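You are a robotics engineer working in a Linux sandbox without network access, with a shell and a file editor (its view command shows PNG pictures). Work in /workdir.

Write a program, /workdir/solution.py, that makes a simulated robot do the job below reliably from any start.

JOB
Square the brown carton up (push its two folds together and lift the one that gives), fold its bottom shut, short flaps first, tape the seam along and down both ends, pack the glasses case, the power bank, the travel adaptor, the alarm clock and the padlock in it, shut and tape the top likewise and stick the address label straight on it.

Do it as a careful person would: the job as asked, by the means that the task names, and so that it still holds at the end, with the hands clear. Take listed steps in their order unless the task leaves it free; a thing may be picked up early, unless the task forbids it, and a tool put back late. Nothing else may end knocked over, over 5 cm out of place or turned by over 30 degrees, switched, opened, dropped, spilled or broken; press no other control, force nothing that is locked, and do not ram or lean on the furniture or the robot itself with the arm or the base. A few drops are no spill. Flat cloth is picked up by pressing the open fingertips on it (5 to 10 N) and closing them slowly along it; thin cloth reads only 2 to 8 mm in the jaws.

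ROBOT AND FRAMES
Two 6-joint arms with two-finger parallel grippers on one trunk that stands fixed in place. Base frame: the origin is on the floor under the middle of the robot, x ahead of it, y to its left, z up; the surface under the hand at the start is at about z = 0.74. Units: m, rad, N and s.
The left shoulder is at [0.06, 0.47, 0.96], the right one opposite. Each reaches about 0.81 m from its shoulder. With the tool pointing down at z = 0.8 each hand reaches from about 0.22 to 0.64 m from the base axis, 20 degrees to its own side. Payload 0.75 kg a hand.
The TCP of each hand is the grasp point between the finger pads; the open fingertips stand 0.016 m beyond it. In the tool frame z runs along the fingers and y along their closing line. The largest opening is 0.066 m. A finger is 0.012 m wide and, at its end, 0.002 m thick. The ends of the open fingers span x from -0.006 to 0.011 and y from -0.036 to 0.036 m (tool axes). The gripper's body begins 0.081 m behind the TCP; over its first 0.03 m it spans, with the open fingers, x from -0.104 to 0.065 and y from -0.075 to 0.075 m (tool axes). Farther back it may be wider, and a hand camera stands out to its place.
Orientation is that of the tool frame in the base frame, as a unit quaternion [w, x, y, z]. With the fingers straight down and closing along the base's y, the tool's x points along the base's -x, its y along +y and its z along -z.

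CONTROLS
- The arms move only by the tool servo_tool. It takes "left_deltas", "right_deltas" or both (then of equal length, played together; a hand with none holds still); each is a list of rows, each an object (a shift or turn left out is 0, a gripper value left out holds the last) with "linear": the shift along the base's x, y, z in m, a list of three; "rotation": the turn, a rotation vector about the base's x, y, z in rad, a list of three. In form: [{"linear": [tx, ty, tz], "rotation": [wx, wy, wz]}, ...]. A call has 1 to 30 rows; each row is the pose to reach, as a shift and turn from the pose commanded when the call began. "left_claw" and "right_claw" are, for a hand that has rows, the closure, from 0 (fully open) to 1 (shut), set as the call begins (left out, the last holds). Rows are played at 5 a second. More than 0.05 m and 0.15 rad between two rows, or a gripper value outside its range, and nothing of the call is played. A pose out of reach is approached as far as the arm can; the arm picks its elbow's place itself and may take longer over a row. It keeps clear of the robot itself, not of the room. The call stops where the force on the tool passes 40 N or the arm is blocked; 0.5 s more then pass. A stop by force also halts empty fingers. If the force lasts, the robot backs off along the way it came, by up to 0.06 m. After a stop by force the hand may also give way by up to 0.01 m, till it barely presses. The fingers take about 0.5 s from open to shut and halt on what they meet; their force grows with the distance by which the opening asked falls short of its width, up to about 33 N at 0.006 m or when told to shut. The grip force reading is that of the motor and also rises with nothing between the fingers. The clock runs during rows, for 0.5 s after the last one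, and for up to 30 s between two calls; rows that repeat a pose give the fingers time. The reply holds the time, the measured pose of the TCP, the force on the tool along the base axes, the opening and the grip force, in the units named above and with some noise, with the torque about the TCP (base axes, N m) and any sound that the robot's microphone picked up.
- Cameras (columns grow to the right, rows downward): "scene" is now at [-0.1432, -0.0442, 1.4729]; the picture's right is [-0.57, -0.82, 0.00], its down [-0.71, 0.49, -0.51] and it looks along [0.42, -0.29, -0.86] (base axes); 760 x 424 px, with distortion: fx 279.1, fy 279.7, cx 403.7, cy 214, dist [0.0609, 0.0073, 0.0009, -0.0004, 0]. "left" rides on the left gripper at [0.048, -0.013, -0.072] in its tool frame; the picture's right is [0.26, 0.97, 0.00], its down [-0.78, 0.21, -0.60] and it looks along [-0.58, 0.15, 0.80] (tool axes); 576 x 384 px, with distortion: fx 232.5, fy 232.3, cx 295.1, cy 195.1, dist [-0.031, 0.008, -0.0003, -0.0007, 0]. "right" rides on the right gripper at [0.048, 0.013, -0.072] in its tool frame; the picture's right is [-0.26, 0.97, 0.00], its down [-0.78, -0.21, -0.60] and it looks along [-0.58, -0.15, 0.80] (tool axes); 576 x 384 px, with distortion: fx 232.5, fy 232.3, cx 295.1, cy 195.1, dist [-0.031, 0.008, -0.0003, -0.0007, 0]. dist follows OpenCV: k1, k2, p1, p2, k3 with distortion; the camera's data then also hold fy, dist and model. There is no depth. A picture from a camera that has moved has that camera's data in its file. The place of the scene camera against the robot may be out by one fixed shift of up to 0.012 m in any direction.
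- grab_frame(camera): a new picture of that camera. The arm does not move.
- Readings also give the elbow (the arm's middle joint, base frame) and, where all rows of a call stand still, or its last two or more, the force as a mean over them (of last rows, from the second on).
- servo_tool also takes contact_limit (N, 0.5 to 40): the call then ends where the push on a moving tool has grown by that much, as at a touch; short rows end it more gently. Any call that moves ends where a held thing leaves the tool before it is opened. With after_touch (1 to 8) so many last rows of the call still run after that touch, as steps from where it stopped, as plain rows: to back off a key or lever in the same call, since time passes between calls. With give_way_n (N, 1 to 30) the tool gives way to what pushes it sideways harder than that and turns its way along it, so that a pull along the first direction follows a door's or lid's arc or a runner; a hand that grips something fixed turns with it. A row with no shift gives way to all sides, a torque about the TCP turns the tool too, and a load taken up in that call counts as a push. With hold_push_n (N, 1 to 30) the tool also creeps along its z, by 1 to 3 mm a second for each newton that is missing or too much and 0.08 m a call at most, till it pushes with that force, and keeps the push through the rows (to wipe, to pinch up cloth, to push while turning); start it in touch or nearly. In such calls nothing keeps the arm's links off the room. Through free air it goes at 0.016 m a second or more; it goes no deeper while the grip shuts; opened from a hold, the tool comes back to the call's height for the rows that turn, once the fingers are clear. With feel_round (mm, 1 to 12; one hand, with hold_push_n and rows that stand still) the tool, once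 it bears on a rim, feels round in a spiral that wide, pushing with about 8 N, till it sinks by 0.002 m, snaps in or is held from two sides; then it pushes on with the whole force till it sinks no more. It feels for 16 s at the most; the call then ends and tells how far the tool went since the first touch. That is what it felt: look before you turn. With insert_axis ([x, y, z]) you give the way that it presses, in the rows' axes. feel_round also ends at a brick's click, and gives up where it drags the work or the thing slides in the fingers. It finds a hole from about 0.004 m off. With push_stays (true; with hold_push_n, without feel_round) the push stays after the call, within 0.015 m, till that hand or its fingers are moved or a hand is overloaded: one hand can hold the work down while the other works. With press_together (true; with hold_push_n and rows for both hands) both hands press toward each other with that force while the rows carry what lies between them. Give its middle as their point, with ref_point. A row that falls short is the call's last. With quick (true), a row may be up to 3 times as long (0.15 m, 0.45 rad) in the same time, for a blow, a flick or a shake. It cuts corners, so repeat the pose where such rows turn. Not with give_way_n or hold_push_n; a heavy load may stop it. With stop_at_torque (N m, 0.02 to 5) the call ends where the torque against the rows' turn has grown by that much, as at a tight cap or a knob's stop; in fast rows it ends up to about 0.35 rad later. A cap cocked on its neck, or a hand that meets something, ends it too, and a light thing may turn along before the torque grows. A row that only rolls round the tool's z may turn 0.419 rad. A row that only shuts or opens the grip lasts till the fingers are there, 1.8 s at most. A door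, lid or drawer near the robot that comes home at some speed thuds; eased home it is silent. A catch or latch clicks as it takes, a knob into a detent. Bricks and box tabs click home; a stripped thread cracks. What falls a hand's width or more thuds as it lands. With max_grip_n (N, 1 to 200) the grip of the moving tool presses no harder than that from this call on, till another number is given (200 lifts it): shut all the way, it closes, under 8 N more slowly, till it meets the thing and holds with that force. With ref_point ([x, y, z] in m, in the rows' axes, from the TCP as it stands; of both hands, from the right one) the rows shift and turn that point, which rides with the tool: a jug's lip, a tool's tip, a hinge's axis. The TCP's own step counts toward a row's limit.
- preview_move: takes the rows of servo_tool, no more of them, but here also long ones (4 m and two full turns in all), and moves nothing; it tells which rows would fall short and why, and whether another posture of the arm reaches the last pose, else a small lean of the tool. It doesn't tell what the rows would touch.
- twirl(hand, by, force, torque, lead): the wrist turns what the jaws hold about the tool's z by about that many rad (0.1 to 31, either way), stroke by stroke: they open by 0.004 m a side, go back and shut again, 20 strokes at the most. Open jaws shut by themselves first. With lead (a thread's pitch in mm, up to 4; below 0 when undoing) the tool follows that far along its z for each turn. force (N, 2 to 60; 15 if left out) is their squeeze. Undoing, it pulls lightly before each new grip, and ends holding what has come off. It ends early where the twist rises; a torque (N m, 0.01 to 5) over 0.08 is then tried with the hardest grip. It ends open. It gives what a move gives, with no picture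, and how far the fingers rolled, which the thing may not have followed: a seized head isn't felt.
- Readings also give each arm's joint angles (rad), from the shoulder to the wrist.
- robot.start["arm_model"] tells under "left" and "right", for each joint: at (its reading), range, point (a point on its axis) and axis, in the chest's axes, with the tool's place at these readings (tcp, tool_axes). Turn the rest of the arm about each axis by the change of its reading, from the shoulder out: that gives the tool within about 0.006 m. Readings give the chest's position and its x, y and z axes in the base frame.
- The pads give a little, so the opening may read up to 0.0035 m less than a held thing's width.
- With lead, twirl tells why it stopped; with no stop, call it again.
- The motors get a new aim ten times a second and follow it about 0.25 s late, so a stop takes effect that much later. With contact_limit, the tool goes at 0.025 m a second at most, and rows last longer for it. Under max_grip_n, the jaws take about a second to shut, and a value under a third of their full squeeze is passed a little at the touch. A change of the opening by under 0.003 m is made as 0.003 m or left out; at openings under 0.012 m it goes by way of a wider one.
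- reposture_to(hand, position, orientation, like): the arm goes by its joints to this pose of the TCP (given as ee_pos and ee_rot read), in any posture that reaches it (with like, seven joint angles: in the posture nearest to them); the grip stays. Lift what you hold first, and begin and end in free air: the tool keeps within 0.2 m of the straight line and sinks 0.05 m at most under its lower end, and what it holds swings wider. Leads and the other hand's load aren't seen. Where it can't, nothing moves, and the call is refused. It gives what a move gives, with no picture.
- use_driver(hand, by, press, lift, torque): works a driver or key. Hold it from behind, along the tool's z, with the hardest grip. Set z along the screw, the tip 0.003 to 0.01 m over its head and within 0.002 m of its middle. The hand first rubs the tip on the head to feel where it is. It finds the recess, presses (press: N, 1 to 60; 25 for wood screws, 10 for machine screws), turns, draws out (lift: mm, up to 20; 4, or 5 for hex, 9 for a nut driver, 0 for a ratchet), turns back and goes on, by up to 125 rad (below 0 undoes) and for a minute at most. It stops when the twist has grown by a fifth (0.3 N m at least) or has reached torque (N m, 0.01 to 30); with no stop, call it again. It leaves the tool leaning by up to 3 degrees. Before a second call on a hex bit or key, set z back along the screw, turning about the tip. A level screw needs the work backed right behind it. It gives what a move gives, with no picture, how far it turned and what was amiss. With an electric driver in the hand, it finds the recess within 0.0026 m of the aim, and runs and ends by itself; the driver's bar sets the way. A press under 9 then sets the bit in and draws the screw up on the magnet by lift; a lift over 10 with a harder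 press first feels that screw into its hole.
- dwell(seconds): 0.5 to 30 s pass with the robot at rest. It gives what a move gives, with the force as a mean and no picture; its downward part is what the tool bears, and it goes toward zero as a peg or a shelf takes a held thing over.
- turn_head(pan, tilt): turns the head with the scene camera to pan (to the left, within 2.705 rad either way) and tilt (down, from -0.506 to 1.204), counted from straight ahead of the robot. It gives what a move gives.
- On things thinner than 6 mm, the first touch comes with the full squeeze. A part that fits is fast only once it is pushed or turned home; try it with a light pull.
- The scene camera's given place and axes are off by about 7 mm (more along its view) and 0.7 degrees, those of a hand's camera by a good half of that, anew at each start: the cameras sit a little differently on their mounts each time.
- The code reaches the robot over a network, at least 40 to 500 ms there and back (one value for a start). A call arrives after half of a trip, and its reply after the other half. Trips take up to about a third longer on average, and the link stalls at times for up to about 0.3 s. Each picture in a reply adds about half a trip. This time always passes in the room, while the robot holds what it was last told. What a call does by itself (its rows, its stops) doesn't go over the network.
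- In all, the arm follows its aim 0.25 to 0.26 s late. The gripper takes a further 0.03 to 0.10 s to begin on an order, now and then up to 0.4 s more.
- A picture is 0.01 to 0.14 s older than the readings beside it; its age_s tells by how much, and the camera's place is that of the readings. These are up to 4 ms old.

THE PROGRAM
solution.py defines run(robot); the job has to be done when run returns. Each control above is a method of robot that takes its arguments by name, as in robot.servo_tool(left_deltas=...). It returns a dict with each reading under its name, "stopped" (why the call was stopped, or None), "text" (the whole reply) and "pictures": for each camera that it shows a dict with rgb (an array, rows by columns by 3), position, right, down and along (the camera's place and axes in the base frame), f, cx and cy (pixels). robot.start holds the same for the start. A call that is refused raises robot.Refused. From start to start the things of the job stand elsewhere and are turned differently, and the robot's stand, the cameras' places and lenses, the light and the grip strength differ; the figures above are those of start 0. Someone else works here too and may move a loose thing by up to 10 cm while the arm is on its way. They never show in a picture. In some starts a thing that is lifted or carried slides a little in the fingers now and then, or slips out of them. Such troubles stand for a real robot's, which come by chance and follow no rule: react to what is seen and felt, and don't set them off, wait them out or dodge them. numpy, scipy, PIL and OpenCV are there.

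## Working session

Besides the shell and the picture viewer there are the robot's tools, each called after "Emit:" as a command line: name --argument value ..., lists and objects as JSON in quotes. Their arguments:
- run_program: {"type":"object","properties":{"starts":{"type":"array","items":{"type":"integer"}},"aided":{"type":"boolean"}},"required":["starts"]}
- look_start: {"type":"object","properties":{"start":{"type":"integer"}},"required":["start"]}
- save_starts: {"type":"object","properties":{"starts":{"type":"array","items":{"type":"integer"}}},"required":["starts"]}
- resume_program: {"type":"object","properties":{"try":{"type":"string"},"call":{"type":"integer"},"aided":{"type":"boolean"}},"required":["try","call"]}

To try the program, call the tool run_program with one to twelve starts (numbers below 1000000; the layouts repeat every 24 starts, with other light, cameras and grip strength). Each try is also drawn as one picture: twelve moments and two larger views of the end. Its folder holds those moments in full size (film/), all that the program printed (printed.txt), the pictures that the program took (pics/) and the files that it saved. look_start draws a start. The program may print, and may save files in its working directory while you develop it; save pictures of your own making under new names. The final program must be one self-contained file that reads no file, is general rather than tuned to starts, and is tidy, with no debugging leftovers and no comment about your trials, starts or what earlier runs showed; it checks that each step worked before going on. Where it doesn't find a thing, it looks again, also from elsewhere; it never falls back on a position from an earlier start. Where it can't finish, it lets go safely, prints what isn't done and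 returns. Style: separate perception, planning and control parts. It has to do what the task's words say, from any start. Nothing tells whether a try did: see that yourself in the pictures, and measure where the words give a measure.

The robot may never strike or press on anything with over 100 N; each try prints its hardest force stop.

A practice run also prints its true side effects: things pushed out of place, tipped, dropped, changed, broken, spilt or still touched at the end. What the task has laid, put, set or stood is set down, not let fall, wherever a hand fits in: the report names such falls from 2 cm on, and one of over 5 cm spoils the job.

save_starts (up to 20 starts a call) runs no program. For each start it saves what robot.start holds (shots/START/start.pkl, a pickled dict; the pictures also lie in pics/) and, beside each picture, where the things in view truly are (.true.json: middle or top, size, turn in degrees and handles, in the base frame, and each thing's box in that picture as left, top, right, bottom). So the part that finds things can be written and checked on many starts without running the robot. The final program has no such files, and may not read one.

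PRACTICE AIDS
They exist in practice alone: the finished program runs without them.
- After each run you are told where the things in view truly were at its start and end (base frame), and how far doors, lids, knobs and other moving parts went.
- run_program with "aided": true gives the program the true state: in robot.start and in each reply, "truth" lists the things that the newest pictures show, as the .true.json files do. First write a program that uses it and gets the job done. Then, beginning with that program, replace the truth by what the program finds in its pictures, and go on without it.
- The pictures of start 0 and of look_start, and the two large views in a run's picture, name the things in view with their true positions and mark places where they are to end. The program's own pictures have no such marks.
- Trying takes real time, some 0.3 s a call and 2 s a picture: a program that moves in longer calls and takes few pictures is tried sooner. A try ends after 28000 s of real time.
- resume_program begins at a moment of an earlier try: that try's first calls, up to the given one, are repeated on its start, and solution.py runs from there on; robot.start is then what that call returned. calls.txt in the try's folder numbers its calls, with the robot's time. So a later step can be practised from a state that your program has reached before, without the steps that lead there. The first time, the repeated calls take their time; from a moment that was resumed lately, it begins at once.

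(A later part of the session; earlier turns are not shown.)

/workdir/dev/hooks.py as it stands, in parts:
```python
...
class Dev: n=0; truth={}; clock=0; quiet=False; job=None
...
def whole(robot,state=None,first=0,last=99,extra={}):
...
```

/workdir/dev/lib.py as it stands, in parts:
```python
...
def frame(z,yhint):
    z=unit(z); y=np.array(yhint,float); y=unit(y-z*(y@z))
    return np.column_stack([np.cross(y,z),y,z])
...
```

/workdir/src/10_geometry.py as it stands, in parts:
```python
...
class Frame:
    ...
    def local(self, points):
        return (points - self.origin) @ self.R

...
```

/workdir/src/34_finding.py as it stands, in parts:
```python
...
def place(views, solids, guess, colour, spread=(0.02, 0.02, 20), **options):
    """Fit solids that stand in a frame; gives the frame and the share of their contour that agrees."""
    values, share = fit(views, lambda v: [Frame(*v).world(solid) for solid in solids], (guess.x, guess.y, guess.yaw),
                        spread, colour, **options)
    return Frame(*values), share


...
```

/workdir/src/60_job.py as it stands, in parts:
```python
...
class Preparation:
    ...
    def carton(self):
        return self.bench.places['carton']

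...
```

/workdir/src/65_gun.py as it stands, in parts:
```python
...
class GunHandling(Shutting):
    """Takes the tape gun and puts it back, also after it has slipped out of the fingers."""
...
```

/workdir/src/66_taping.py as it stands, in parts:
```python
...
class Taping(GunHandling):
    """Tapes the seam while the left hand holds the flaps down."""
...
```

```bash
cd /workdir && grep -n "SEAM\|TAPE_PLACES\|TAPE_LEADS" src/*.py | head -20; sed -n '/^def taping(/,/^def tape_cut/p' src/42_motions.py; sed -n '/^def tape_cut/,/^$/p' src/42_motions.py; sed -n '/^def shows_tape/,/^$/p' src/34_finding.py;  sed -n '/^def find_roller/,/^$/p' src/34_finding.py; sed -n '/^def find_seam/,/^$/p' src/34_finding.py; cat dev/mv.py | head -20
```

```text
src/25_things.py:11:SEAM = np.array([(-0.1285, 0.031), (-0.1285, 0.012)] + [(u, 0) for u in np.linspace(-0.116, 0.116, 12)]
src/34_finding.py:179:    u, depth = SEAM[number]
src/42_motions.py:17:TAPE_PLACES = np.array([(-0.1405, -0.03, 50, 5, 0), (-0.1405, -0.005, 47, 5, 0.5)]
src/42_motions.py:21:TAPE_LEADS = {0: ((-0.16, 0.035, 35, 0, 0), (-0.16, -0.03, 50, 0, 0), (-0.146, -0.03, 50, 0, 0)),
src/42_motions.py:198:    return [taping(*step[:3], top) for number, place in enumerate(TAPE_PLACES) for step in (*TAPE_LEADS.get(number, ()), place)]
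src/42_motions.py:203:    u, _, tilt, _, _ = TAPE_PLACES[number]
src/42_motions.py:204:    face = max(first for first in TAPE_LEADS if first <= number)
src/42_motions.py:206:    return [over, *([(u, 0.021, tilt, 0, 0)] if face == 2 else TAPE_LEADS[face])]
src/42_motions.py:211:    u, height, tilt, _, _ = TAPE_PLACES[number]
src/66_taping.py:58:            if number == HAND_OVER and len(numbers) == len(SEAM):
src/66_taping.py:64:            self.roll(line, TAPE_LEADS.get(number, ()) if taken else tape_lead(number))
src/66_taping.py:65:            taken_along = number in (1, len(SEAM) - 1) and taken and taken[-1]
src/66_taping.py:66:            taken.append(self.stick(line, TAPE_PLACES[number], 2 if taken_along else 4 if sum(map(bool, taken)) > 3 else 6))
src/66_taping.py:74:        return [number for number in range(len(SEAM)) if not shows_tape(hand if number < 2 else scene, frame, top, number)]
src/66_taping.py:83:            bare = range(len(SEAM)) if sprung else self.find_bare(top)
def taping(u, height, tilt, top, lean=GUN_DROOP):
    """The pose that puts the gun's roller over the seam's line."""
    ahead = sin(tilt) * Y - cos(tilt) * Z
    gun = np.column_stack([ahead, np.cross(-X, ahead), -X])
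    return vec(0, u, top + height) + gun @ (GUN_GRIP - ROLLER), gun @ gun_in_hand(lean)


def taping_way(top):
    return [taping(*step[:3], top) for number, place in enumerate(TAPE_PLACES) for step in (*TAPE_LEADS.get(number, ()), place)]


def tape_lead(number):
    """The steps that bring the roller from high over the seam to a place where a strip begins."""
    u, _, tilt, _, _ = TAPE_PLACES[number]
    face = max(first for first in TAPE_LEADS if first <= number)
    over = np.clip(u, -0.11, 0.11), 0.05, np.clip(tilt, -30, 15), 0, 0
    return [over, *([(u, 0.021, tilt, 0, 0)] if face == 2 else TAPE_LEADS[face])]


def tape_cut(number):
def tape_cut(number):
    """The steps that tip the blade into the tape and draw the gun away, after the last place of a strip."""
    u, height, tilt, _, _ = TAPE_PLACES[number]
    out, tilt = (0.175 * np.sign(u) if height < 0 else u), np.clip(tilt, -30, 35)
    return [(out, height + 0.02 * (height > 0), tilt, 0, 0), (out, 0.06, tilt, 0, 0), (np.clip(u, -0.1, 0), 0.1, 0, 0, 0)]

def shows_tape(view, frame, top, number, turned=0):
    """Whether a place of the seam is yellower than the board beside it; the tall carton may be turned over by an angle."""
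    u, depth = SEAM[number]
    w, middle = np.arange(-0.08, 0.081, 0.004), (TABLE_Z + top) / 2 * Z
    points = middle + (np.outer(w, X) + (0, u, top - depth) - middle) @ turn(Y, turned)
    r, b, light = view.colours(view.project(frame.world(points)))
    seen = either(is_board, is_tape)(r, b, light)
    strip, beside = (r - b)[seen & (np.abs(w) < 0.015)], (r - b)[seen & (np.abs(w) > 0.035)]
    return len(strip) > 1 and len(beside) > 1 and np.median(strip) - np.median(beside) > 0.22

def find_roller(view, roller, axes):
    """Where the roller of the held gun is, given about where it should be and the gun's axes; or None."""
    def shape(values):
        return [roller + values[:3] + (solid - ROLLER) @ (axes @ spin(values[3:])).T for solid in tape_solids()]

def find_seam(view, frame, top):
    """The frame of the shut carton, set onto the dark line between its long flaps and its right edge; or None."""
    frames = [frame.moved(w, 0, yaw) for w in np.arange(-0.02, 0.02, 0.001) for yaw in np.arange(-4, 4.1, 0.4)]
    strip = level_grid((-0.006, 0.007), (-0.115, 0.04), top, 0.006)
    light = view.colours(view.project(np.array([f.world(strip) for f in frames])))[2]
    darkness = np.clip(np.minimum(light[:, 0], light[:, 2]) - light[:, 1], -0.05, 0.3).mean(1)
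    if darkness.max() < 0.04:
        return None
    seam = frames[darkness.argmax()]
    face = brick((-HALF_W, HALF_W), (-HALF_U, HALF_U), (top - BOARD, top))
    return seam.moved(u=fit([view], lambda v: [seam.moved(u=v[0]).world(face)], [0], [0.01], is_board, (6, 3, 2))[0][0])

"dev/mv.py RUN cols x0,y0,x1,y1 start:pic ... : pictures of several starts"
import cv2,numpy as np,sys,glob
run,cols,crop=sys.argv[1],int(sys.argv[2]),list(map(int,sys.argv[3].split(','))); ims=[]
for a in sys.argv[4:]:
    s,n=a.split(':'); f=(glob.glob(f'/workdir/runs/{run}_start{s}/my/{int(n):03d}_*.png') if n.isdigit() else [n])[0]; i=cv2.imread(f)
    if 'scene' in f: i=i[crop[1]:crop[3],crop[0]:crop[2]]
    i=cv2.resize(i,(510,340),interpolation=cv2.INTER_CUBIC); cv2.putText(i,a,(5,18),0,0.6,(0,0,255),2); ims.append(i)
ims+=[ims[0]*0]*(-len(ims)%cols)
cv2.imwrite('/workdir/tmp/v.png',np.vstack([np.hstack(ims[k:k+cols]) for k in range(0,len(ims),cols)]))
```

```bash
cd /workdir && sed -n 296,445p runs/135_start2021/log.txt | grep -v " l p=" | cut -c1-150; ls runs/135_start2021/my | sed -n '40,80p' | tr '\n' ' '; sed -n 10,26p src/42_motions.py
```

```text
[286 t=686] r p=[ 0.352 -0.317  1.033] e=[ 0  1 -3] re=[0 0 0] f=[ 1  1 -6] op=0.0658
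[287 t=690] r p=[ 0.177 -0.616  1.089] e=[ 1  0 -1] re=[0 0 0] f=[ 4 -3  6] op=0.0658
FIT 288 (0.4145, -0.2593, 28.6) [90.7 90.7 90.  89.5 90.3] | T [0.324, -0.311, 0.886] yaw 29.0 tilt 90 frontB=90.2 leftB=90 backB=90.2 left=90 back=90
[290 t=695] r p=[ 0.431 -0.804  0.837] e=[-1  0 -1] re=[0 0 0] f=[-6 10  3] op=0.0658
[291 t=696] r p=[ 0.436 -0.803  0.82 ] e=[-1  0  1] re=[0 0 0] f=[-6  8  5] op=0.0658
[293 t=698] r p=[ 0.454 -0.793  0.763] e=[-1  0  1] re=[0 0 0] f=[-6  8  6] op=0.0658
[294 t=700] r p=[ 0.455 -0.794  0.762] e=[ 0 -1  0] re=[0 0 0] f=[-6  7  5] op=0.022
[295 t=702] r p=[ 0.454 -0.792  0.818] e=[ 0  1 -4] re=[0 0 0] f=[  6 -10 -13] op=0.0217
[296 t=706] r p=[ 0.45  -0.655  0.942] e=[ 0  0 -3] re=[0 0 0] f=[  1  -1 -12] op=0.0217
[297 t=713] r p=[ 0.449 -0.656  0.946] e=[-1 -1  1] re=[  0   0 -65] f=[ 0  0 -9] op=0.0217
[298 t=716] r p=[ 0.45  -0.655  0.947] e=[0 0 2] re=[0 0 0] f=[ 1  0 -9] op=0.0217
[299 t=720] r p=[ 0.472 -0.43   1.151] e=[ 2  0 -1] re=[0 0 0] f=[13 -2  0] op=0.0217
[300 t=722] r p=[ 0.471 -0.429  1.113] e=[1 1 1] re=[0 0 0] f=[11 -3  6] op=0.0217
[302 t=724] r p=[ 0.47  -0.43   1.143] e=[0 0 1] re=[0 0 0] f=[ -8   1 -11] op=0.0217
SIGHT (0.4118, -0.2564, 29.4) [4. 4.] -1
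[303 t=726] r p=[ 0.509 -0.41   1.151] e=[-2  0  0] re=[0 0 0] f=[-12   1 -12] op=0.0217
[304 t=728] r p=[ 0.559 -0.5    1.102] e=[-2 -1  1] re=[0 0 0] f=[-16   6 -10] op=0.0217
[305 t=731] r p=[ 0.574 -0.524  0.998] e=[-2  0  1] re=[0 0 0] f=[-16   8  -6] op=0.0217
[306 t=732] r p=[ 0.569 -0.515  0.995] e=[ 0 -3 -2] re=[0 0 0] f=[ 20 -10  -7] op=0.0217
   >> 306 heard: rip
[307 t=734] r p=[ 0.565 -0.516  0.996] e=[-1 -8 -1] re=[ 0 -1  0] f=[ 22 -15  -5] op=0.0217
[308 t=735] r p=[ 0.561 -0.512  1.026] e=[-2 -8 -4] re=[0 0 0] f=[  6  -7 -12] op=0.022
[309 t=736] r p=[ 0.561 -0.511  1.028] e=[-3 -8 -3] re=[0 0 0] f=[ 13 -11  -9] op=0.022
STUCK -0.14 -0.005 x2 NO
[310 t=738] r p=[ 0.559 -0.497  1.052] e=[ 0 -2 -1] re=[0 0 0] f=[18 -8 -3] op=0.022
[311 t=740] r p=[ 0.54  -0.461  1.104] e=[ 1  0 -2] re=[0 0 0] f=[17 -6  0] op=0.022
[312 t=744] r p=[ 0.502 -0.391  1.13 ] e=[ 1  1 -2] re=[0 0 0] f=[15  0  2] op=0.022
[313 t=745] r p=[ 0.496 -0.383  1.126] e=[0 1 1] re=[1 0 0] f=[12  0  7] op=0.022
   >> 313 heard: snap, rip
[314 t=747] r p=[ 0.476 -0.348  1.13 ] e=[-1  1  1] re=[1 0 0] f=[11  1  8] op=0.0217
[315 t=748] r p=[ 0.475 -0.348  1.13 ] e=[-1  1  1] re=[1 0 0] f=[ 5 -1  2] op=0.0217
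[316 t=749] r p=[ 0.483 -0.345  1.132] e=[1 1 3] re=[ 0 -1  0] f=[-8 -2 -6] op=0.0217
[317 t=751] r p=[ 0.483 -0.343  1.131] e=[0 2 2] re=[1 0 0] f=[-5 -2  0] op=0.0217
[318 t=752] r p=[ 0.473 -0.351  1.131] e=[3 1 2] re=[ 0 -1  0] f=[12  3  1] op=0.0217
   >> 318 heard: rip
[319 t=753] r p=[ 0.47  -0.352  1.13 ] e=[0 1 1] re=[ 1  0 -1] f=[8 1 6] op=0.0217
STUCK -0.097 0.012 x6 
[320 t=755] r p=[ 0.455 -0.325  1.131] e=[1 0 2] re=[1 0 0] f=[10  2  7] op=0.0217
[321 t=756] r p=[ 0.455 -0.325  1.131] e=[0 0 1] re=[1 0 0] f=[5 1 4] op=0.0217
[322 t=757] r p=[ 0.461 -0.322  1.132] e=[ 0 -1  2] re=[ 0 -1  0] f=[-10  -4  -9] op=0.0217
[323 t=759] r p=[ 0.461 -0.319  1.131] e=[0 2 2] re=[ 1 -1  0] f=[-4 -2  0] op=0.0217
[324 t=760] r p=[ 0.451 -0.328  1.132] e=[3 1 2] re=[ 0 -1  0] f=[12  5  3] op=0.0217
   >> 324 heard: rip
[325 t=761] r p=[ 0.449 -0.328  1.131] e=[0 1 1] re=[1 0 0] f=[7 2 5] op=0.0217
STUCK -0.075 0.012 x6 
[326 t=763] r p=[ 0.437 -0.306  1.132] e=[0 1 2] re=[0 0 0] f=[9 3 8] op=0.0217
[327 t=764] r p=[ 0.436 -0.306  1.132] e=[0 1 2] re=[1 0 0] f=[7 3 6] op=0.0217
[328 t=765] r p=[ 0.443 -0.302  1.132] e=[0 0 2] re=[0 0 0] f=[ -8  -5 -10] op=0.0217
[329 t=766] r p=[ 0.443 -0.301  1.132] e=[0 2 2] re=[1 0 0] f=[-7 -4 -2] op=0.0217
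[330 t=768] r p=[ 0.433 -0.308  1.132] e=[3 1 2] re=[0 0 0] f=[11  6  2] op=0.0217
[331 t=769] r p=[ 0.431 -0.309  1.132] e=[1 1 2] re=[1 0 0] f=[8 2 6] op=0.0217
STUCK -0.054 0.012 x6 NO
[332 t=771] r p=[ 0.424 -0.284  1.132] e=[0 0 2] re=[0 0 0] f=[-6 -6 -2] op=0.0217
[333 t=772] r p=[ 0.424 -0.283  1.132] e=[0 1 2] re=[1 0 0] f=[-5 -4  0] op=0.0217
[334 t=773] r p=[ 0.431 -0.281  1.132] e=[0 0 2] re=[ 0 -1  0] f=[-6 -4 -8] op=0.0217
[335 t=774] r p=[ 0.43  -0.279  1.132] e=[0 2 2] re=[1 0 0] f=[-4 -4  0] op=0.0217
[336 t=776] r p=[ 0.419 -0.287  1.132] e=[1 1 2] re=[0 0 0] f=[10  6  4] op=0.0217
[337 t=777] r p=[ 0.417 -0.287  1.132] e=[-1  1  2] re=[0 0 0] f=[9 4 7] op=0.0217
STUCK -0.032 0.012 x6 NO
[338 t=778] r p=[ 0.411 -0.262  1.132] e=[0 1 2] re=[1 0 0] f=[-3 -4 -1] op=0.0217
[339 t=779] r p=[ 0.411 -0.261  1.132] e=[0 1 2] re=[1 0 0] f=[-2 -2  4] op=0.0217
[340 t=781] r p=[ 0.417 -0.259  1.132] e=[0 0 2] re=[0 0 0] f=[-7 -6 -9] op=0.0217
[341 t=782] r p=[ 0.417 -0.257  1.132] e=[0 2 2] re=[1 0 0] f=[ 1 -1  6] op=0.0217
[342 t=784] r p=[ 0.406 -0.265  1.132] e=[1 1 2] re=[0 0 0] f=[10  6  2] op=0.0217
[343 t=785] r p=[ 0.405 -0.265  1.132] e=[-1  1  2] re=[0 0 0] f=[ 3 -1  2] op=0.0217
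STUCK -0.011 0.012 x6 NO
[344 t=786] r p=[ 0.399 -0.24   1.132] e=[0 0 2] re=[0 0 0] f=[-6 -6 -4] op=0.0217
[345 t=787] r p=[ 0.399 -0.239  1.132] e=[0 1 2] re=[1 0 0] f=[ 0 -1  5] op=0.0217
[346 t=789] r p=[ 0.406 -0.237  1.132] e=[1 0 2] re=[0 0 0] f=[ -8  -6 -10] op=0.0217
[347 t=790] r p=[ 0.406 -0.236  1.132] e=[1 1 2] re=[0 0 0] f=[-2 -3  2] op=0.0217
[348 t=791] r p=[ 0.395 -0.243  1.132] e=[2 1 2] re=[ 0 -1  0] f=[10  7  4] op=0.0217
[349 t=792] r p=[ 0.392 -0.243  1.132] e=[-1  1  2] re=[ 1 -1  0] f=[7 3 6] op=0.0217
STUCK 0.011 0.012 x6 NO
[354 t=802] r p=[ 0.384 -0.213  1.132] e=[-1  2  3] re=[0 0 0] f=[-4 -8 -3] op=0.0217
   >> 354 heard: snap
[355 t=803] r p=[ 0.384 -0.213  1.132] e=[-1  2  3] re=[1 0 0] f=[-2 -3  3] op=0.0217
[356 t=804] r p=[ 0.391 -0.212  1.132] e=[0 0 3] re=[0 0 0] f=[-6 -6 -8] op=0.0217
[357 t=806] r p=[ 0.391 -0.211  1.132] e=[0 1 3] re=[0 0 0] f=[-4 -6 -1] op=0.0217
[358 t=807] r p=[ 0.38  -0.218  1.132] e=[1 0 3] re=[0 0 0] f=[8 7 1] op=0.0217
[359 t=808] r p=[ 0.379 -0.218  1.132] e=[0 1 2] re=[0 0 0] f=[6 5 6] op=0.0217
STUCK 0.032 0.012 x6 NO
[360 t=810] r p=[ 0.369 -0.187  1.132] e=[0 0 3] re=[0 0 1] f=[-4 -8 -4] op=0.0217
[361 t=811] r p=[ 0.37  -0.187  1.131] e=[0 1 3] re=[0 0 0] f=[-4 -8 -1] op=0.0217
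[362 t=813] r p=[ 0.375 -0.185  1.132] e=[0 0 3] re=[0 0 0] f=[-5 -7 -8] op=0.0217
051_scene.png 054_left.pkl 054_left.png 056_left.pkl 056_left.png 067_scene.pkl 067_scene.png 070_right.pkl 070_right.png 072_right.pkl 072_right.png 084_scene.pkl 084_scene.png 087_left.pkl 087_left.png 089_left.pkl 089_left.png 1001_right.pkl 1001_right.png 100_scene.pkl 100_scene.png 1010_scene.pkl 1010_scene.png 103_right.pkl 103_right.png 1040_scene.pkl 1040_scene.png 1041_scene.pkl 1041_scene.png 1042_right.pkl 1042_right.png 1044_right.pkl 1044_right.png 1057_scene.pkl 1057_scene.png 1058_scene.pkl 1058_scene.png 1059_right.pkl 1059_right.png 105_right.pkl 105_right.png             (105, 5, 6), (116, 3, 7))
# the carton's turn about U and the height of its middle, to stand it up and to turn it over
STANDING_UP = ((0, 0.86), (25, 0.905), (50, 0.925), (75, 0.912), (90, 0.897), (90, 0.883))
TURNING_OVER = ((0, 0.897), (20, 0.928), (45, 0.938), (70, 0.932), (100, 0.905), (130, 0.888), (155, 0.865),
                (180, 0.83), (180, 0.805), (180, 0.785))
# The roller's u and height over the top, the gun's tilt, and its push along U and up: at the places where the tape is
# pressed on, one after the other, and on the ways through the air that lead to the first place of each face.
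TAPE_PLACES = np.array([(-0.1405, -0.03, 50, 5, 0), (-0.1405, -0.005, 47, 5, 0.5)]
                       + [(u, 0.012, np.interp(u, (-0.115, -0.09, 0.02, 0.06, 0.115), (3, -6, -12, -18, -34)), 1.2, -4.5)
                          for u in np.clip(np.linspace(-0.118, 0.118, 12), -0.115, 0.115)]
                       + [(0.1405, -0.006, -63, -6.5, 0), (0.1405, -0.025, -63, -6.5, 0)])
TAPE_LEADS = {0: ((-0.16, 0.035, 35, 0, 0), (-0.16, -0.03, 50, 0, 0), (-0.146, -0.03, 50, 0, 0)),
              2: ((-0.145, 0, 40, 0, 1), (-0.141, 0.021, 25, 0, 0), (-0.116, 0.021, 6, 0.5, 0)),
              14: ((0.124, 0.02, -45, 0, 0), (0.148, 0.017, -58, 0, 0), (0.148, -0.006, -63, 0, 0))}
# each item's lane (far or near) and u in the carton, the end that the hand's camera faces, and the hand's tilt
PLACES = {'glasses case': (-1, -0.043, -1, 0), 'power bank': (1, -0.068, -1, 8), 'travel adaptor': (1, 0.012, 1, 0),
          'alarm clock': (-1, 0.066, 1, 9), 'padlock': (1, 0.066, 1, 9)}
```

```bash
cd /workdir && ls runs/135_start2021/my/*.png | xargs -n1 basename | sort -n | awk -F_ '$1>280 && $1<830' | tr '\n' ' '; python3 dev/mv.py 135 3 250,60,550,260 2021:301 2021:426 2021:429 2021:446 2021:502 2021:505 2>&1 | tail -1
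```

```text
288_scene.png 289_scene.png 292_right.png 301_scene.png 414_scene.png 415_scene.png 416_right.png 418_right.png 422_scene.png 425_scene.png 429_scene.png 432_right.png 441_scene.png 501_scene.png 502_scene.png 503_right.png 505_right.png 509_scene.png 512_scene.png 530_scene.png 534_scene.png 537_right.png 546_scene.png 587_scene.png 588_scene.png 589_right.png 591_right.png 604_scene.png 605_scene.png 606_right.png 608_right.png 612_scene.png 615_scene.png 619_scene.png 622_right.png 631_scene.png 670_scene.png 671_scene.png 672_right.png 674_right.png 678_scene.png 681_scene.png 685_scene.png 688_right.png 697_scene.png 727_scene.png 728_scene.png 729_right.png 731_right.png 735_scene.png 738_scene.png 756_scene.png 760_scene.png 763_right.png 772_scene.png 798_scene.png 799_scene.png 800_right.png 802_right.png 815_scene.png 816_scene.png 817_right.png 819_right.png 823_scene.png 826_scene.png IndexError: list index out of range
```

```bash
cd /workdir && python3 dev/mv.py 135 3 250,60,550,260 2021:301 2021:415 2021:418 2021:502 2021:505 2021:674 2021:731 2021:802 2021:799 2>&1 | tail -1
```

```text
(no output)
```

View /workdir/tmp/v.png

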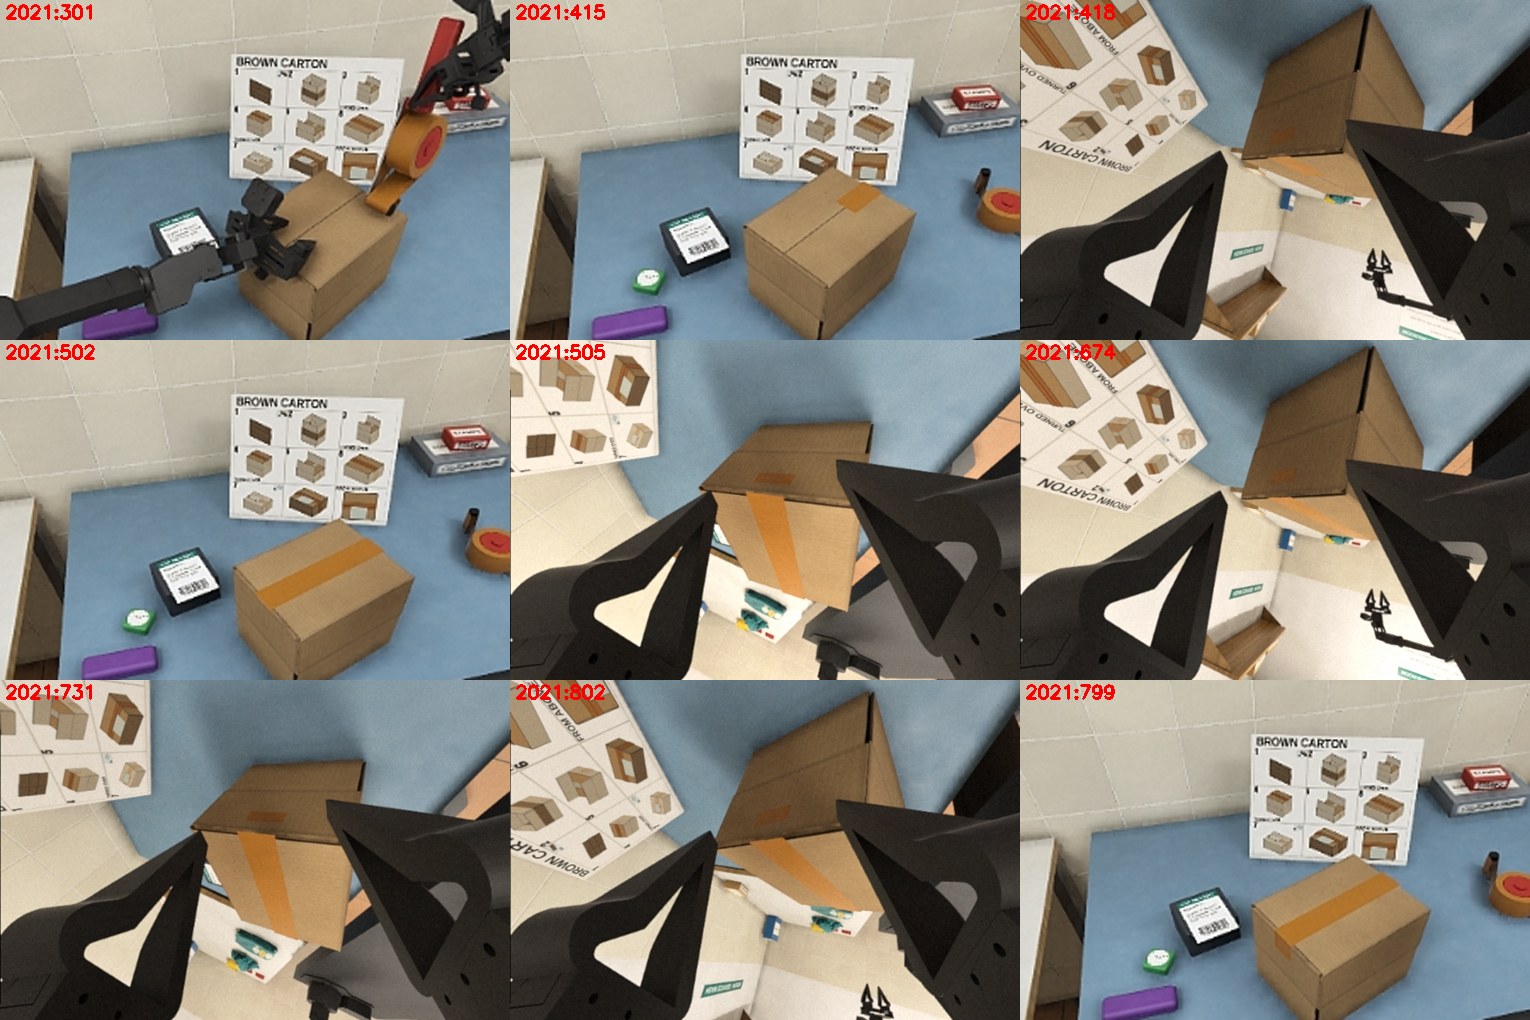

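```bash
cd /workdir && sed -n 936,982p runs/135_start2021/log.txt | grep -v " l p=" | cut -c1-150; sed -n 1046,1076p runs/135_start2021/log.txt | grep -v " l p=" | cut -c1-150; sed -n 1,60p src/25_things.py | grep -n -i "roller\|GUN_\|HALF_\|TOP"
```

```text
[690 t=1511] r p=[ 0.453 -0.793  0.762] e=[1 1 0] re=[0 0 0] f=[-7  9  5] op=0.0217
[691 t=1513] r p=[ 0.453 -0.791  0.819] e=[ 1  2 -3] re=[0 0 0] f=[  9 -13 -12] op=0.0217
[692 t=1517] r p=[ 0.45  -0.654  0.941] e=[ 0  1 -4] re=[0 0 0] f=[  2  -2 -12] op=0.0217
[693 t=1524] r p=[ 0.45  -0.655  0.946] e=[0 0 1] re=[  0   0 -65] f=[ 5 -3 -9] op=0.0217
[694 t=1527] r p=[ 0.45  -0.655  0.947] e=[0 0 2] re=[0 0 0] f=[ 3 -1 -8] op=0.0217
[695 t=1531] r p=[ 0.479 -0.429  1.151] e=[ 2 -1 -1] re=[0 0 0] f=[14 -2  3] op=0.0217
[696 t=1533] r p=[ 0.479 -0.429  1.111] e=[ 2 -1 -1] re=[0 0 0] f=[13 -3  4] op=0.0217
[698 t=1535] r p=[ 0.478 -0.427  1.141] e=[ 1  1 -1] re=[0 0 0] f=[ -6   2 -12] op=0.0217
SIGHT (0.4164, -0.2588, 30.2) [4. 6.] -3
[699 t=1537] r p=[ 0.517 -0.41   1.15 ] e=[1 0 1] re=[0 0 0] f=[-12   1 -11] op=0.0217
[700 t=1540] r p=[ 0.567 -0.498  1.1  ] e=[0 0 2] re=[0 0 0] f=[-12   4  -7] op=0.0217
[701 t=1543] r p=[ 0.581 -0.522  0.995] e=[-1  1  0] re=[0 0 0] f=[-16   8  -5] op=0.0217
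[702 t=1544] r p=[ 0.575 -0.511  0.993] e=[ 0  1 -2] re=[0 0 0] f=[18 -9 -6] op=0.0217
[703 t=1546] r p=[ 0.568 -0.496  1.025] e=[-2  6 -3] re=[1 2 0] f=[16 -9 -6] op=0.0217
[704 t=1547] r p=[ 0.568 -0.492  1.029] e=[-2 10  1] re=[2 3 0] f=[17 -8 -4] op=0.0217
[705 t=1548] r p=[ 0.576 -0.501  1.029] e=[ 0 -2  1] re=[ 0 -1  0] f=[-13   6  -6] op=0.0217
[706 t=1550] r p=[ 0.575 -0.486  1.031] e=[-1 13  3] re=[1 3 0] f=[-6  2 -4] op=0.0217
[707 t=1551] r p=[ 0.564 -0.51   1.026] e=[ 0 -4 -2] re=[0 0 0] f=[20 -9 -4] op=0.0217
[708 t=1552] r p=[ 0.561 -0.497  1.027] e=[-3  9 -1] re=[1 2 1] f=[ 19 -11  -5] op=0.0217
[709 t=1554] r p=[ 0.58  -0.498  1.03 ] e=[-1 -3  2] re=[ 0 -1  0] f=[-16   6  -6] op=0.0217
[710 t=1555] r p=[ 0.58  -0.482  1.032] e=[-1 13  4] re=[1 2 0] f=[-14   4  -5] op=0.0217
[711 t=1557] r p=[ 0.561 -0.512  1.026] e=[ 2 -4 -2] re=[0 0 0] f=[18 -8 -6] op=0.0217
[712 t=1558] r p=[ 0.556 -0.497  1.027] e=[-3 11 -1] re=[1 3 1] f=[18 -9 -4] op=0.0217
   >> 712 heard: rip
STUCK -0.14 -0.005 x10 
[713 t=1560] r p=[ 0.563 -0.517  1.054] e=[-1  1 -3] re=[0 0 0] f=[ 4 -1 -9] op=0.0217
[714 t=1562] r p=[ 0.563 -0.517  1.122] e=[-1  0  0] re=[0 0 0] f=[-15   8 -11] op=0.0217
[715 t=1567] r p=[ 0.479 -0.367  1.211] e=[ 2  1 -2] re=[0 0 0] f=[12  1  4] op=0.0217
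   >> 715 heard: snap
SIGHT (0.4183, -0.2571, 29.3) [5. 4.] -2
[774 t=1703] r p=[ 0.518 -0.411  1.151] e=[0 0 1] re=[0 0 0] f=[-12   2 -11] op=0.0217
[775 t=1706] r p=[ 0.569 -0.5    1.101] e=[1 0 2] re=[0 0 0] f=[-16   6 -10] op=0.0217
[776 t=1709] r p=[ 0.582 -0.524  0.998] e=[-1  1  1] re=[0 0 0] f=[-15   8  -4] op=0.0217
[777 t=1710] r p=[ 0.577 -0.511  0.994] e=[ 1  1 -3] re=[0 0 0] f=[18 -9 -6] op=0.0217
[778 t=1712] r p=[ 0.569 -0.498  1.03 ] e=[-1  5  0] re=[1 2 0] f=[13 -7 -5] op=0.0217
[779 t=1713] r p=[ 0.568 -0.493  1.031] e=[-2 10  1] re=[2 3 0] f=[10 -5 -5] op=0.0217
[780 t=1714] r p=[ 0.576 -0.501  1.032] e=[-1 -1  2] re=[0 0 0] f=[-13   5  -6] op=0.0217
[781 t=1716] r p=[ 0.575 -0.489  1.033] e=[-2 11  3] re=[1 2 0] f=[ 0 -2 -1] op=0.0217
[782 t=1717] r p=[ 0.564 -0.511  1.029] e=[-1 -4 -1] re=[0 0 0] f=[19 -8 -4] op=0.0217
[783 t=1719] r p=[ 0.56  -0.495  1.03 ] e=[-5 11  1] re=[2 3 0] f=[ 8 -4 -6] op=0.0217
   >> 783 heard: rip
STUCK -0.14 -0.005 x6 
[784 t=1720] r p=[ 0.569 -0.514  1.057] e=[ 0  1 -2] re=[0 0 0] f=[  2  -2 -10] op=0.0217
[785 t=1722] r p=[ 0.568 -0.514  1.126] e=[-1  2  2] re=[0 0 0] f=[-16   8 -12] op=0.0217
[786 t=1727] r p=[ 0.487 -0.363  1.213] e=[ 2  2 -1] re=[0 0 0] f=[ 9  0 -1] op=0.0217
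   >> 786 heard: snap
5:HALF_U, HALF_W = (INNER_U + BOARD) / 2, (INNER_W + BOARD) / 2
6:HALF_HEIGHT, FLAP = 0.0485, 0.099
7:HIGH_TOP = 0.9363                              # the shut face while the carton stands on its open flaps
8:LOW_TOP = 0.8398                               # and while it stands on its shut bottom
10:# places (u, depth under the top) that the tape has to cover, from the right end wall over the seam to the left one
20:GUN_Z = 0.769                                  # the gun's middle plane while it lies on its side
21:GUN_MASS, GUN_CENTRE = 0.37, vec(0.03, 0, 0)
24:GUN_RESTS = {'side': (np.eye(3), GUN_Z), 'wrong side': (turn(X, 180), GUN_Z),
26:ROLLER, ROLLER_RADIUS = vec(0.143, -0.048, 0), 0.012
43:        middle, hinge = (a + b + BOARD * out) / 2, HALF_HEIGHT - BOARD * (wall % 2)
59:def standing_carton(frame, top, upper=(0, 0, 0, 0), shear=90):
60:    """The panels of the carton that stands round the frame's origin, with its upper creases below this top."""
```

```bash
cd /workdir && cat tmp/g1.py tmp/h1.py | head -40; sed -n '/^def find_roller/,/^def find_seam/p' src/34_finding.py; for s in 2002 2003 2007 2013 2014 2019 2020 2021 2022; do echo $s $(grep -h "SIGHT\|STUCK" runs/135_start$s/log.txt | head -12 | sed 's/SIGHT ([^)]*)/S/; s/STUCK/k/' | tr '\n' ' '); done
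```

```text
import sys; sys.path.insert(0,'/workdir/dev')
from core import *
def load(run,n):
    f=(glob.glob(f'/workdir/runs/{run}/my/{int(n):03d}_*.pkl') or glob.glob(f'/workdir/runs/{run}*/my/{int(n):03d}_*.pkl'))[0]; d=pickle.load(open(f,'rb')); arms={}
    for k,e in d['arms'].items(): a=Arm(k); a.__dict__.update(e); arms[k]=a
    pic=dict(d['pic'],rgb=cv2.imread(f[:-3]+'png')[:,:,::-1]); c=f[:-4].split('_')[-1]
    v=View(pic).correct(d['scene_error']) if c=='scene' else View(pic,arms[c]).correct(arms[c].mount,arms[c].offsets)
    return v,arms,{t['name']:t for t in d['truth'] or []}
def gun_frame(pose,lean=GUN_DROOP):
    G=pose[1]@gun_in_hand(lean).T; return pose[0]-G@GUN_GRIP,G
if __name__=='__main__':
    v,arms,T=load(sys.argv[1],sys.argv[2]); t=T['red tape gun']; o,G=gun_frame(arms['right'].pose)
    print('centre err in gun frame',(vec(*t['centre'])-o)@G,'handle',(vec(*t['handles'][0])-o)@G,'should be',[-0.0939,-0.0179,0],t['foot_top_z'],'roller model',o+G@ROLLER)
import sys; sys.path.insert(0,'/workdir/dev')
from core import *
def state(run,n=None):
    fs=glob.glob(f'/workdir/runs/{run}/st/*.pk') or glob.glob(f'/workdir/runs/{run}*/st/*.pk'); f=max((x for x in fs if n is None or int(x.split('/')[-1][:-3])<=n),key=lambda x:int(x.split('/')[-1][:-3]))
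    return pickle.load(open(f,'rb'))[0]
def who(j,side,q,skip=()):
    c,r=arm_balls(side,q,j.rig.arms[side].balls)
    return sorted((round(float((b.distance(c)-r).min()),3),k,int((b.distance(c)-r).argmin())) for k,b in j.rig.blocks.items() if k not in skip)[:3]
def find_roller(view, roller, axes):
    """Where the roller of the held gun is, given about where it should be and the gun's axes; or None."""
    def shape(values):
        return [roller + values[:3] + (solid - ROLLER) @ (axes @ spin(values[3:])).T for solid in tape_solids()]

    values, share = fit([view], shape, np.zeros(6), (0.008,) * 3 + (0.02, 0.05, 0.02), is_tape_or_its_rim, (8, 6, 4, 3, 2))
    return roller + values[:3] if share > 0.25 else None


def find_seam(view, frame, top):
2002 S [9. 4.] -4 k -0.097 0.012 x10 NO k -0.011 0.012 x2 k 0.115 0.012 x6 NO k 0.14 -0.006 x4 k 0.14 -0.025 x2 S [11. 5.] -4 k -0.097 0.012 x10 NO k 0.115 0.012 x6 NO k 0.14 -0.006 x2 k 0.14 -0.025 x2
2003 S [10. 0.] 0 k 0.054 0.012 x4 k 0.075 0.012 x4 k 0.097 0.012 x2 k 0.115 0.012 x6 NO k 0.14 -0.006 x2 k 0.14 -0.025 x2 S [4. 2.] -1 k -0.14 -0.005 x2 NO k -0.097 0.012 x6 k -0.054 0.012 x2 k 0.115 0.012 x6 NO
2007 S [5. 6.] -1 k -0.14 -0.03 x4 k -0.097 0.012 x6 k 0.054 0.012 x4 k 0.115 0.012 x6 NO k 0.14 -0.006 x4 S [3. 0.] 4
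2013 S [1. 1.] 1 S [7. 1.] 1
2014 S [7. 3.] -4 k -0.14 -0.03 x4 k 0.115 0.012 x6 NO k 0.14 -0.025 x2 S [9. 1.] -4 k 0.115 0.012 x6 NO
2019 S [8. 2.] -1 k -0.097 0.012 x10 NO k 0.115 0.012 x6 NO k 0.14 -0.025 x2 S [15. -0.] -1
2020 S [6. 2.] -1 k 0.054 0.012 x6 NO k 0.14 -0.006 x2 k 0.14 -0.025 x2 S [0. 1.] -1
2021 S [4. 4.] -1 k -0.14 -0.005 x2 NO k -0.097 0.012 x6 k -0.075 0.012 x6 k -0.054 0.012 x6 NO k -0.032 0.012 x6 NO k -0.011 0.012 x6 NO k 0.011 0.012 x6 NO k 0.032 0.012 x6 NO k 0.054 0.012 x6 NO k 0.075 0.012 x6 NO k 0.097 0.012 x6 NO
2022 S [-1. -1.] -1 S [4. 0.] -1 k -0.14 -0.03 x4
```

```bash
cd /workdir && sed -n 170,216p dev/hooks.py | cut -c1-200 | tail -30; cat >> dev/hooks.py <<'E'

class Enough(BaseException): pass
def tape1(robot,state,step=7,cams=('right',),passes=1,calls=60):
    "one pass of taping with the truth of the roller printed"
    ls=Taping.lay_strip; si=Taping.sight; left=[passes]; st=Taping.stick; n0=[0]
    def sight(s,top):
        if not left[0]: raise Enough
        left[0]-=1; r=si(s,top); Dev.watch=cams; n0[0]=Dev.n; print('LINE',r.frame,round(r.top,4)); return r
    def stick(s,line,place,tries):
        if Dev.n-n0[0]>calls*(1+len(cams)): raise Enough
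        print('PLACE',place.round(3),'w',round(line.frame.local(s.carton.origin)[0]*1000)); return st(s,line,place,tries)
    sd=GunHandling.set_down
    def set_down(s,*a): Dev.watch=None; return sd(s,*a)
    Taping.sight,Taping.stick,GunHandling.set_down=sight,stick,set_down
    with suppress(Enough): whole(robot,state,step,step)
E
dev/do tape1 '(135,248,"start2021"),calls=45'
```

```text
            j.let_go(); Dev.watch=watch
            j.attempt(j.return_gun,tries=2); Dev.watch=None
        print('DONE',Dev.n); save(rig)
    except Exception: print('FAILED',Dev.n,''.join(traceback.format_exc().splitlines(True)[-12:]))
def _get(s):
    if '_jpg' not in s.__dict__: s._jpg=cv2.imencode('.jpg',s.rgb.astype(np.uint8),[cv2.IMWRITE_JPEG_QUALITY,92])[1]
    return dict(s.__dict__,rgb=None)
def _set(s,d):
    s.__dict__.update(d)
    if s.rgb is None: s.rgb=cv2.imdecode(s._jpg,1).astype(np.float32)
View.__getstate__=_get; View.__setstate__=_set
def _gunlog(f):
    def g(s,*a,**k):
        try: return f(s,*a,**k)
        finally:
            if getattr(Dev,'gunwatch',0):
                s.call('grab_frame',camera='scene'); t=Dev.truth.get('red tape gun')
                if t and t['n']==Dev.n: print('  GT',Dev.n,t['centre'],'h',t['handles'][0],'tilt',t.get('tilt'),'tcp',s.right.pose[0].round(3),'op',s.right.opening)
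    return g
Rig.move=_gunlog(Rig.move); Rig.grip=_gunlog(Rig.grip)
def recover(robot,state,tries=1,watch=1):
    import traceback
    j=begin(robot,state); j.__class__=Labelling; Dev.job=j
    try:
        j.let_go(); Dev.gunwatch=watch
        for k in range(tries):
            try: j.return_gun(); break
            except Trouble as e: print('return_gun:',e); Dev.gunwatch=0; j.let_go()
        print('DONE',Dev.n); save(j.rig)
    except Exception: print('FAILED',Dev.n,''.join(traceback.format_exc().splitlines(True)[-12:]))
```

Emit:
resume_program --try "135_start2021" --call 248 --aided true

```text
start 2021: the program ran to its end; ended at 868 s after 161 calls; force stops 0; side effects: none; picture: runs/136_start2021/film.png
truly, at the start (base frame, m): glasses case middle [0.386, 0.136, 0.757], turned 74.0 degrees; brown carton inside top [0.357, -0.357, 0.841], turned -85.0 degrees; power bank middle [0.431, -0.06, 0.751], turned -94.0 degrees; travel adaptor middle [0.26, -0.168, 0.759], turned -68.0 degrees; alarm clock middle [0.339, -0.153, 0.752], turned -101.0 degrees; padlock middle [0.572, -0.167, 0.749], turned -108.0 degrees; address label middle [0.559, -0.018, 0.815], turned -75.0 degrees; folded teal t-shirt middle [0.419, 0.655, 0.771], turned -89.0 degrees; folded teal t-shirt middle [0.411, 0.646, 0.75], turned -91.0 degrees; brown carton front bottom flap middle [0.302, -0.362, 0.742], turned to 0.0 degrees (shut 90.0, open 0.0); brown carton left bottom flap middle [0.303, -0.334, 0.749], turned to 0.0 degrees (shut 90.0, open 0.0); brown carton back bottom flap middle [0.32, -0.556, 0.752], turned to 0.0 degrees (shut 90.0, open 0.0); brown carton left wall middle [0.396, -0.326, 0.749], turned to 2.0 degrees (shut 90.0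, open 0.0); brown carton back wall middle [0.417, -0.547, 0.752], turned to 178.0 degrees (shut 90.0, open 0.0); brown carton left top flap middle [0.489, -0.317, 0.749], turned to 0.0 degrees (shut 90.0, open 0.0); brown carton front top flap middle [0.496, -0.344, 0.742], turned to 0.0 degrees (shut 90.0, open 0.0)
truly, at the end (base frame, m): brown carton middle [0.328, -0.31, 0.886], turned -60.0 degrees; glasses case middle [0.404, 0.14, 0.757], turned 90.0 degrees; brown carton inside top [0.414, -0.261, 0.929], turned -60.0 degrees; power bank middle [0.314, -0.961, 0.751], turned -91.0 degrees; travel adaptor middle [0.257, -0.76, 0.759], turned -90.0 degrees; alarm clock middle [0.509, 0.099, 0.752], turned -118.0 degrees; padlock middle [0.281, 0.069, 0.749], turned -1.0 degrees; address label middle [0.559, -0.018, 0.815], turned -75.0 degrees; folded teal t-shirt middle [0.419, 0.655, 0.771], turned -89.0 degrees; folded teal t-shirt middle [0.411, 0.646, 0.75], turned -91.0 degrees; brown carton front bottom flap middle [0.371, -0.286, 0.935], turned to 90.1 degrees (shut 90.0, open 0.0)
truly, parts that move: brown carton front bottom flap turns from 90 (shut) to 0 (open) degrees: 0 at the start, 0 to 90.3 on the way, 90.1 at the end; brown carton left bottom flap turns from 90 (shut) to 0 (open) degrees: 0 at the start, 0 to 106.9 on the way, 89.9 at the end; brown carton back bottom flap turns from 90 (shut) to 0 (open) degrees: 0 at the start, -0.3 to 90.3 on the way, 90.2 at the end; brown carton left wall turns from 90 (shut) to 0 (open) degrees: 2 at the start, 2 to 135 on the way, 90 at the end; brown carton back wall turns from 90 (shut) to 0 (open) degrees: 178 at the start, 45 to 178 on the way, 90 at the end; brown carton left top flap turns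 from 90 (shut) to 0 (open) degrees: 0 at the start, 0 to 0 on the way, 0 at the end; brown carton front top flap turns from 90 (shut) to 0 (open) degrees: 0 at the start, -2.3 to 5.2 on the way, 0.9 at the end; brown carton back top flap turns from 90 (shut) to 0 (open) degrees: 0 at the start, -1.8 to 4.4 on the way, -1.7 at the end
```

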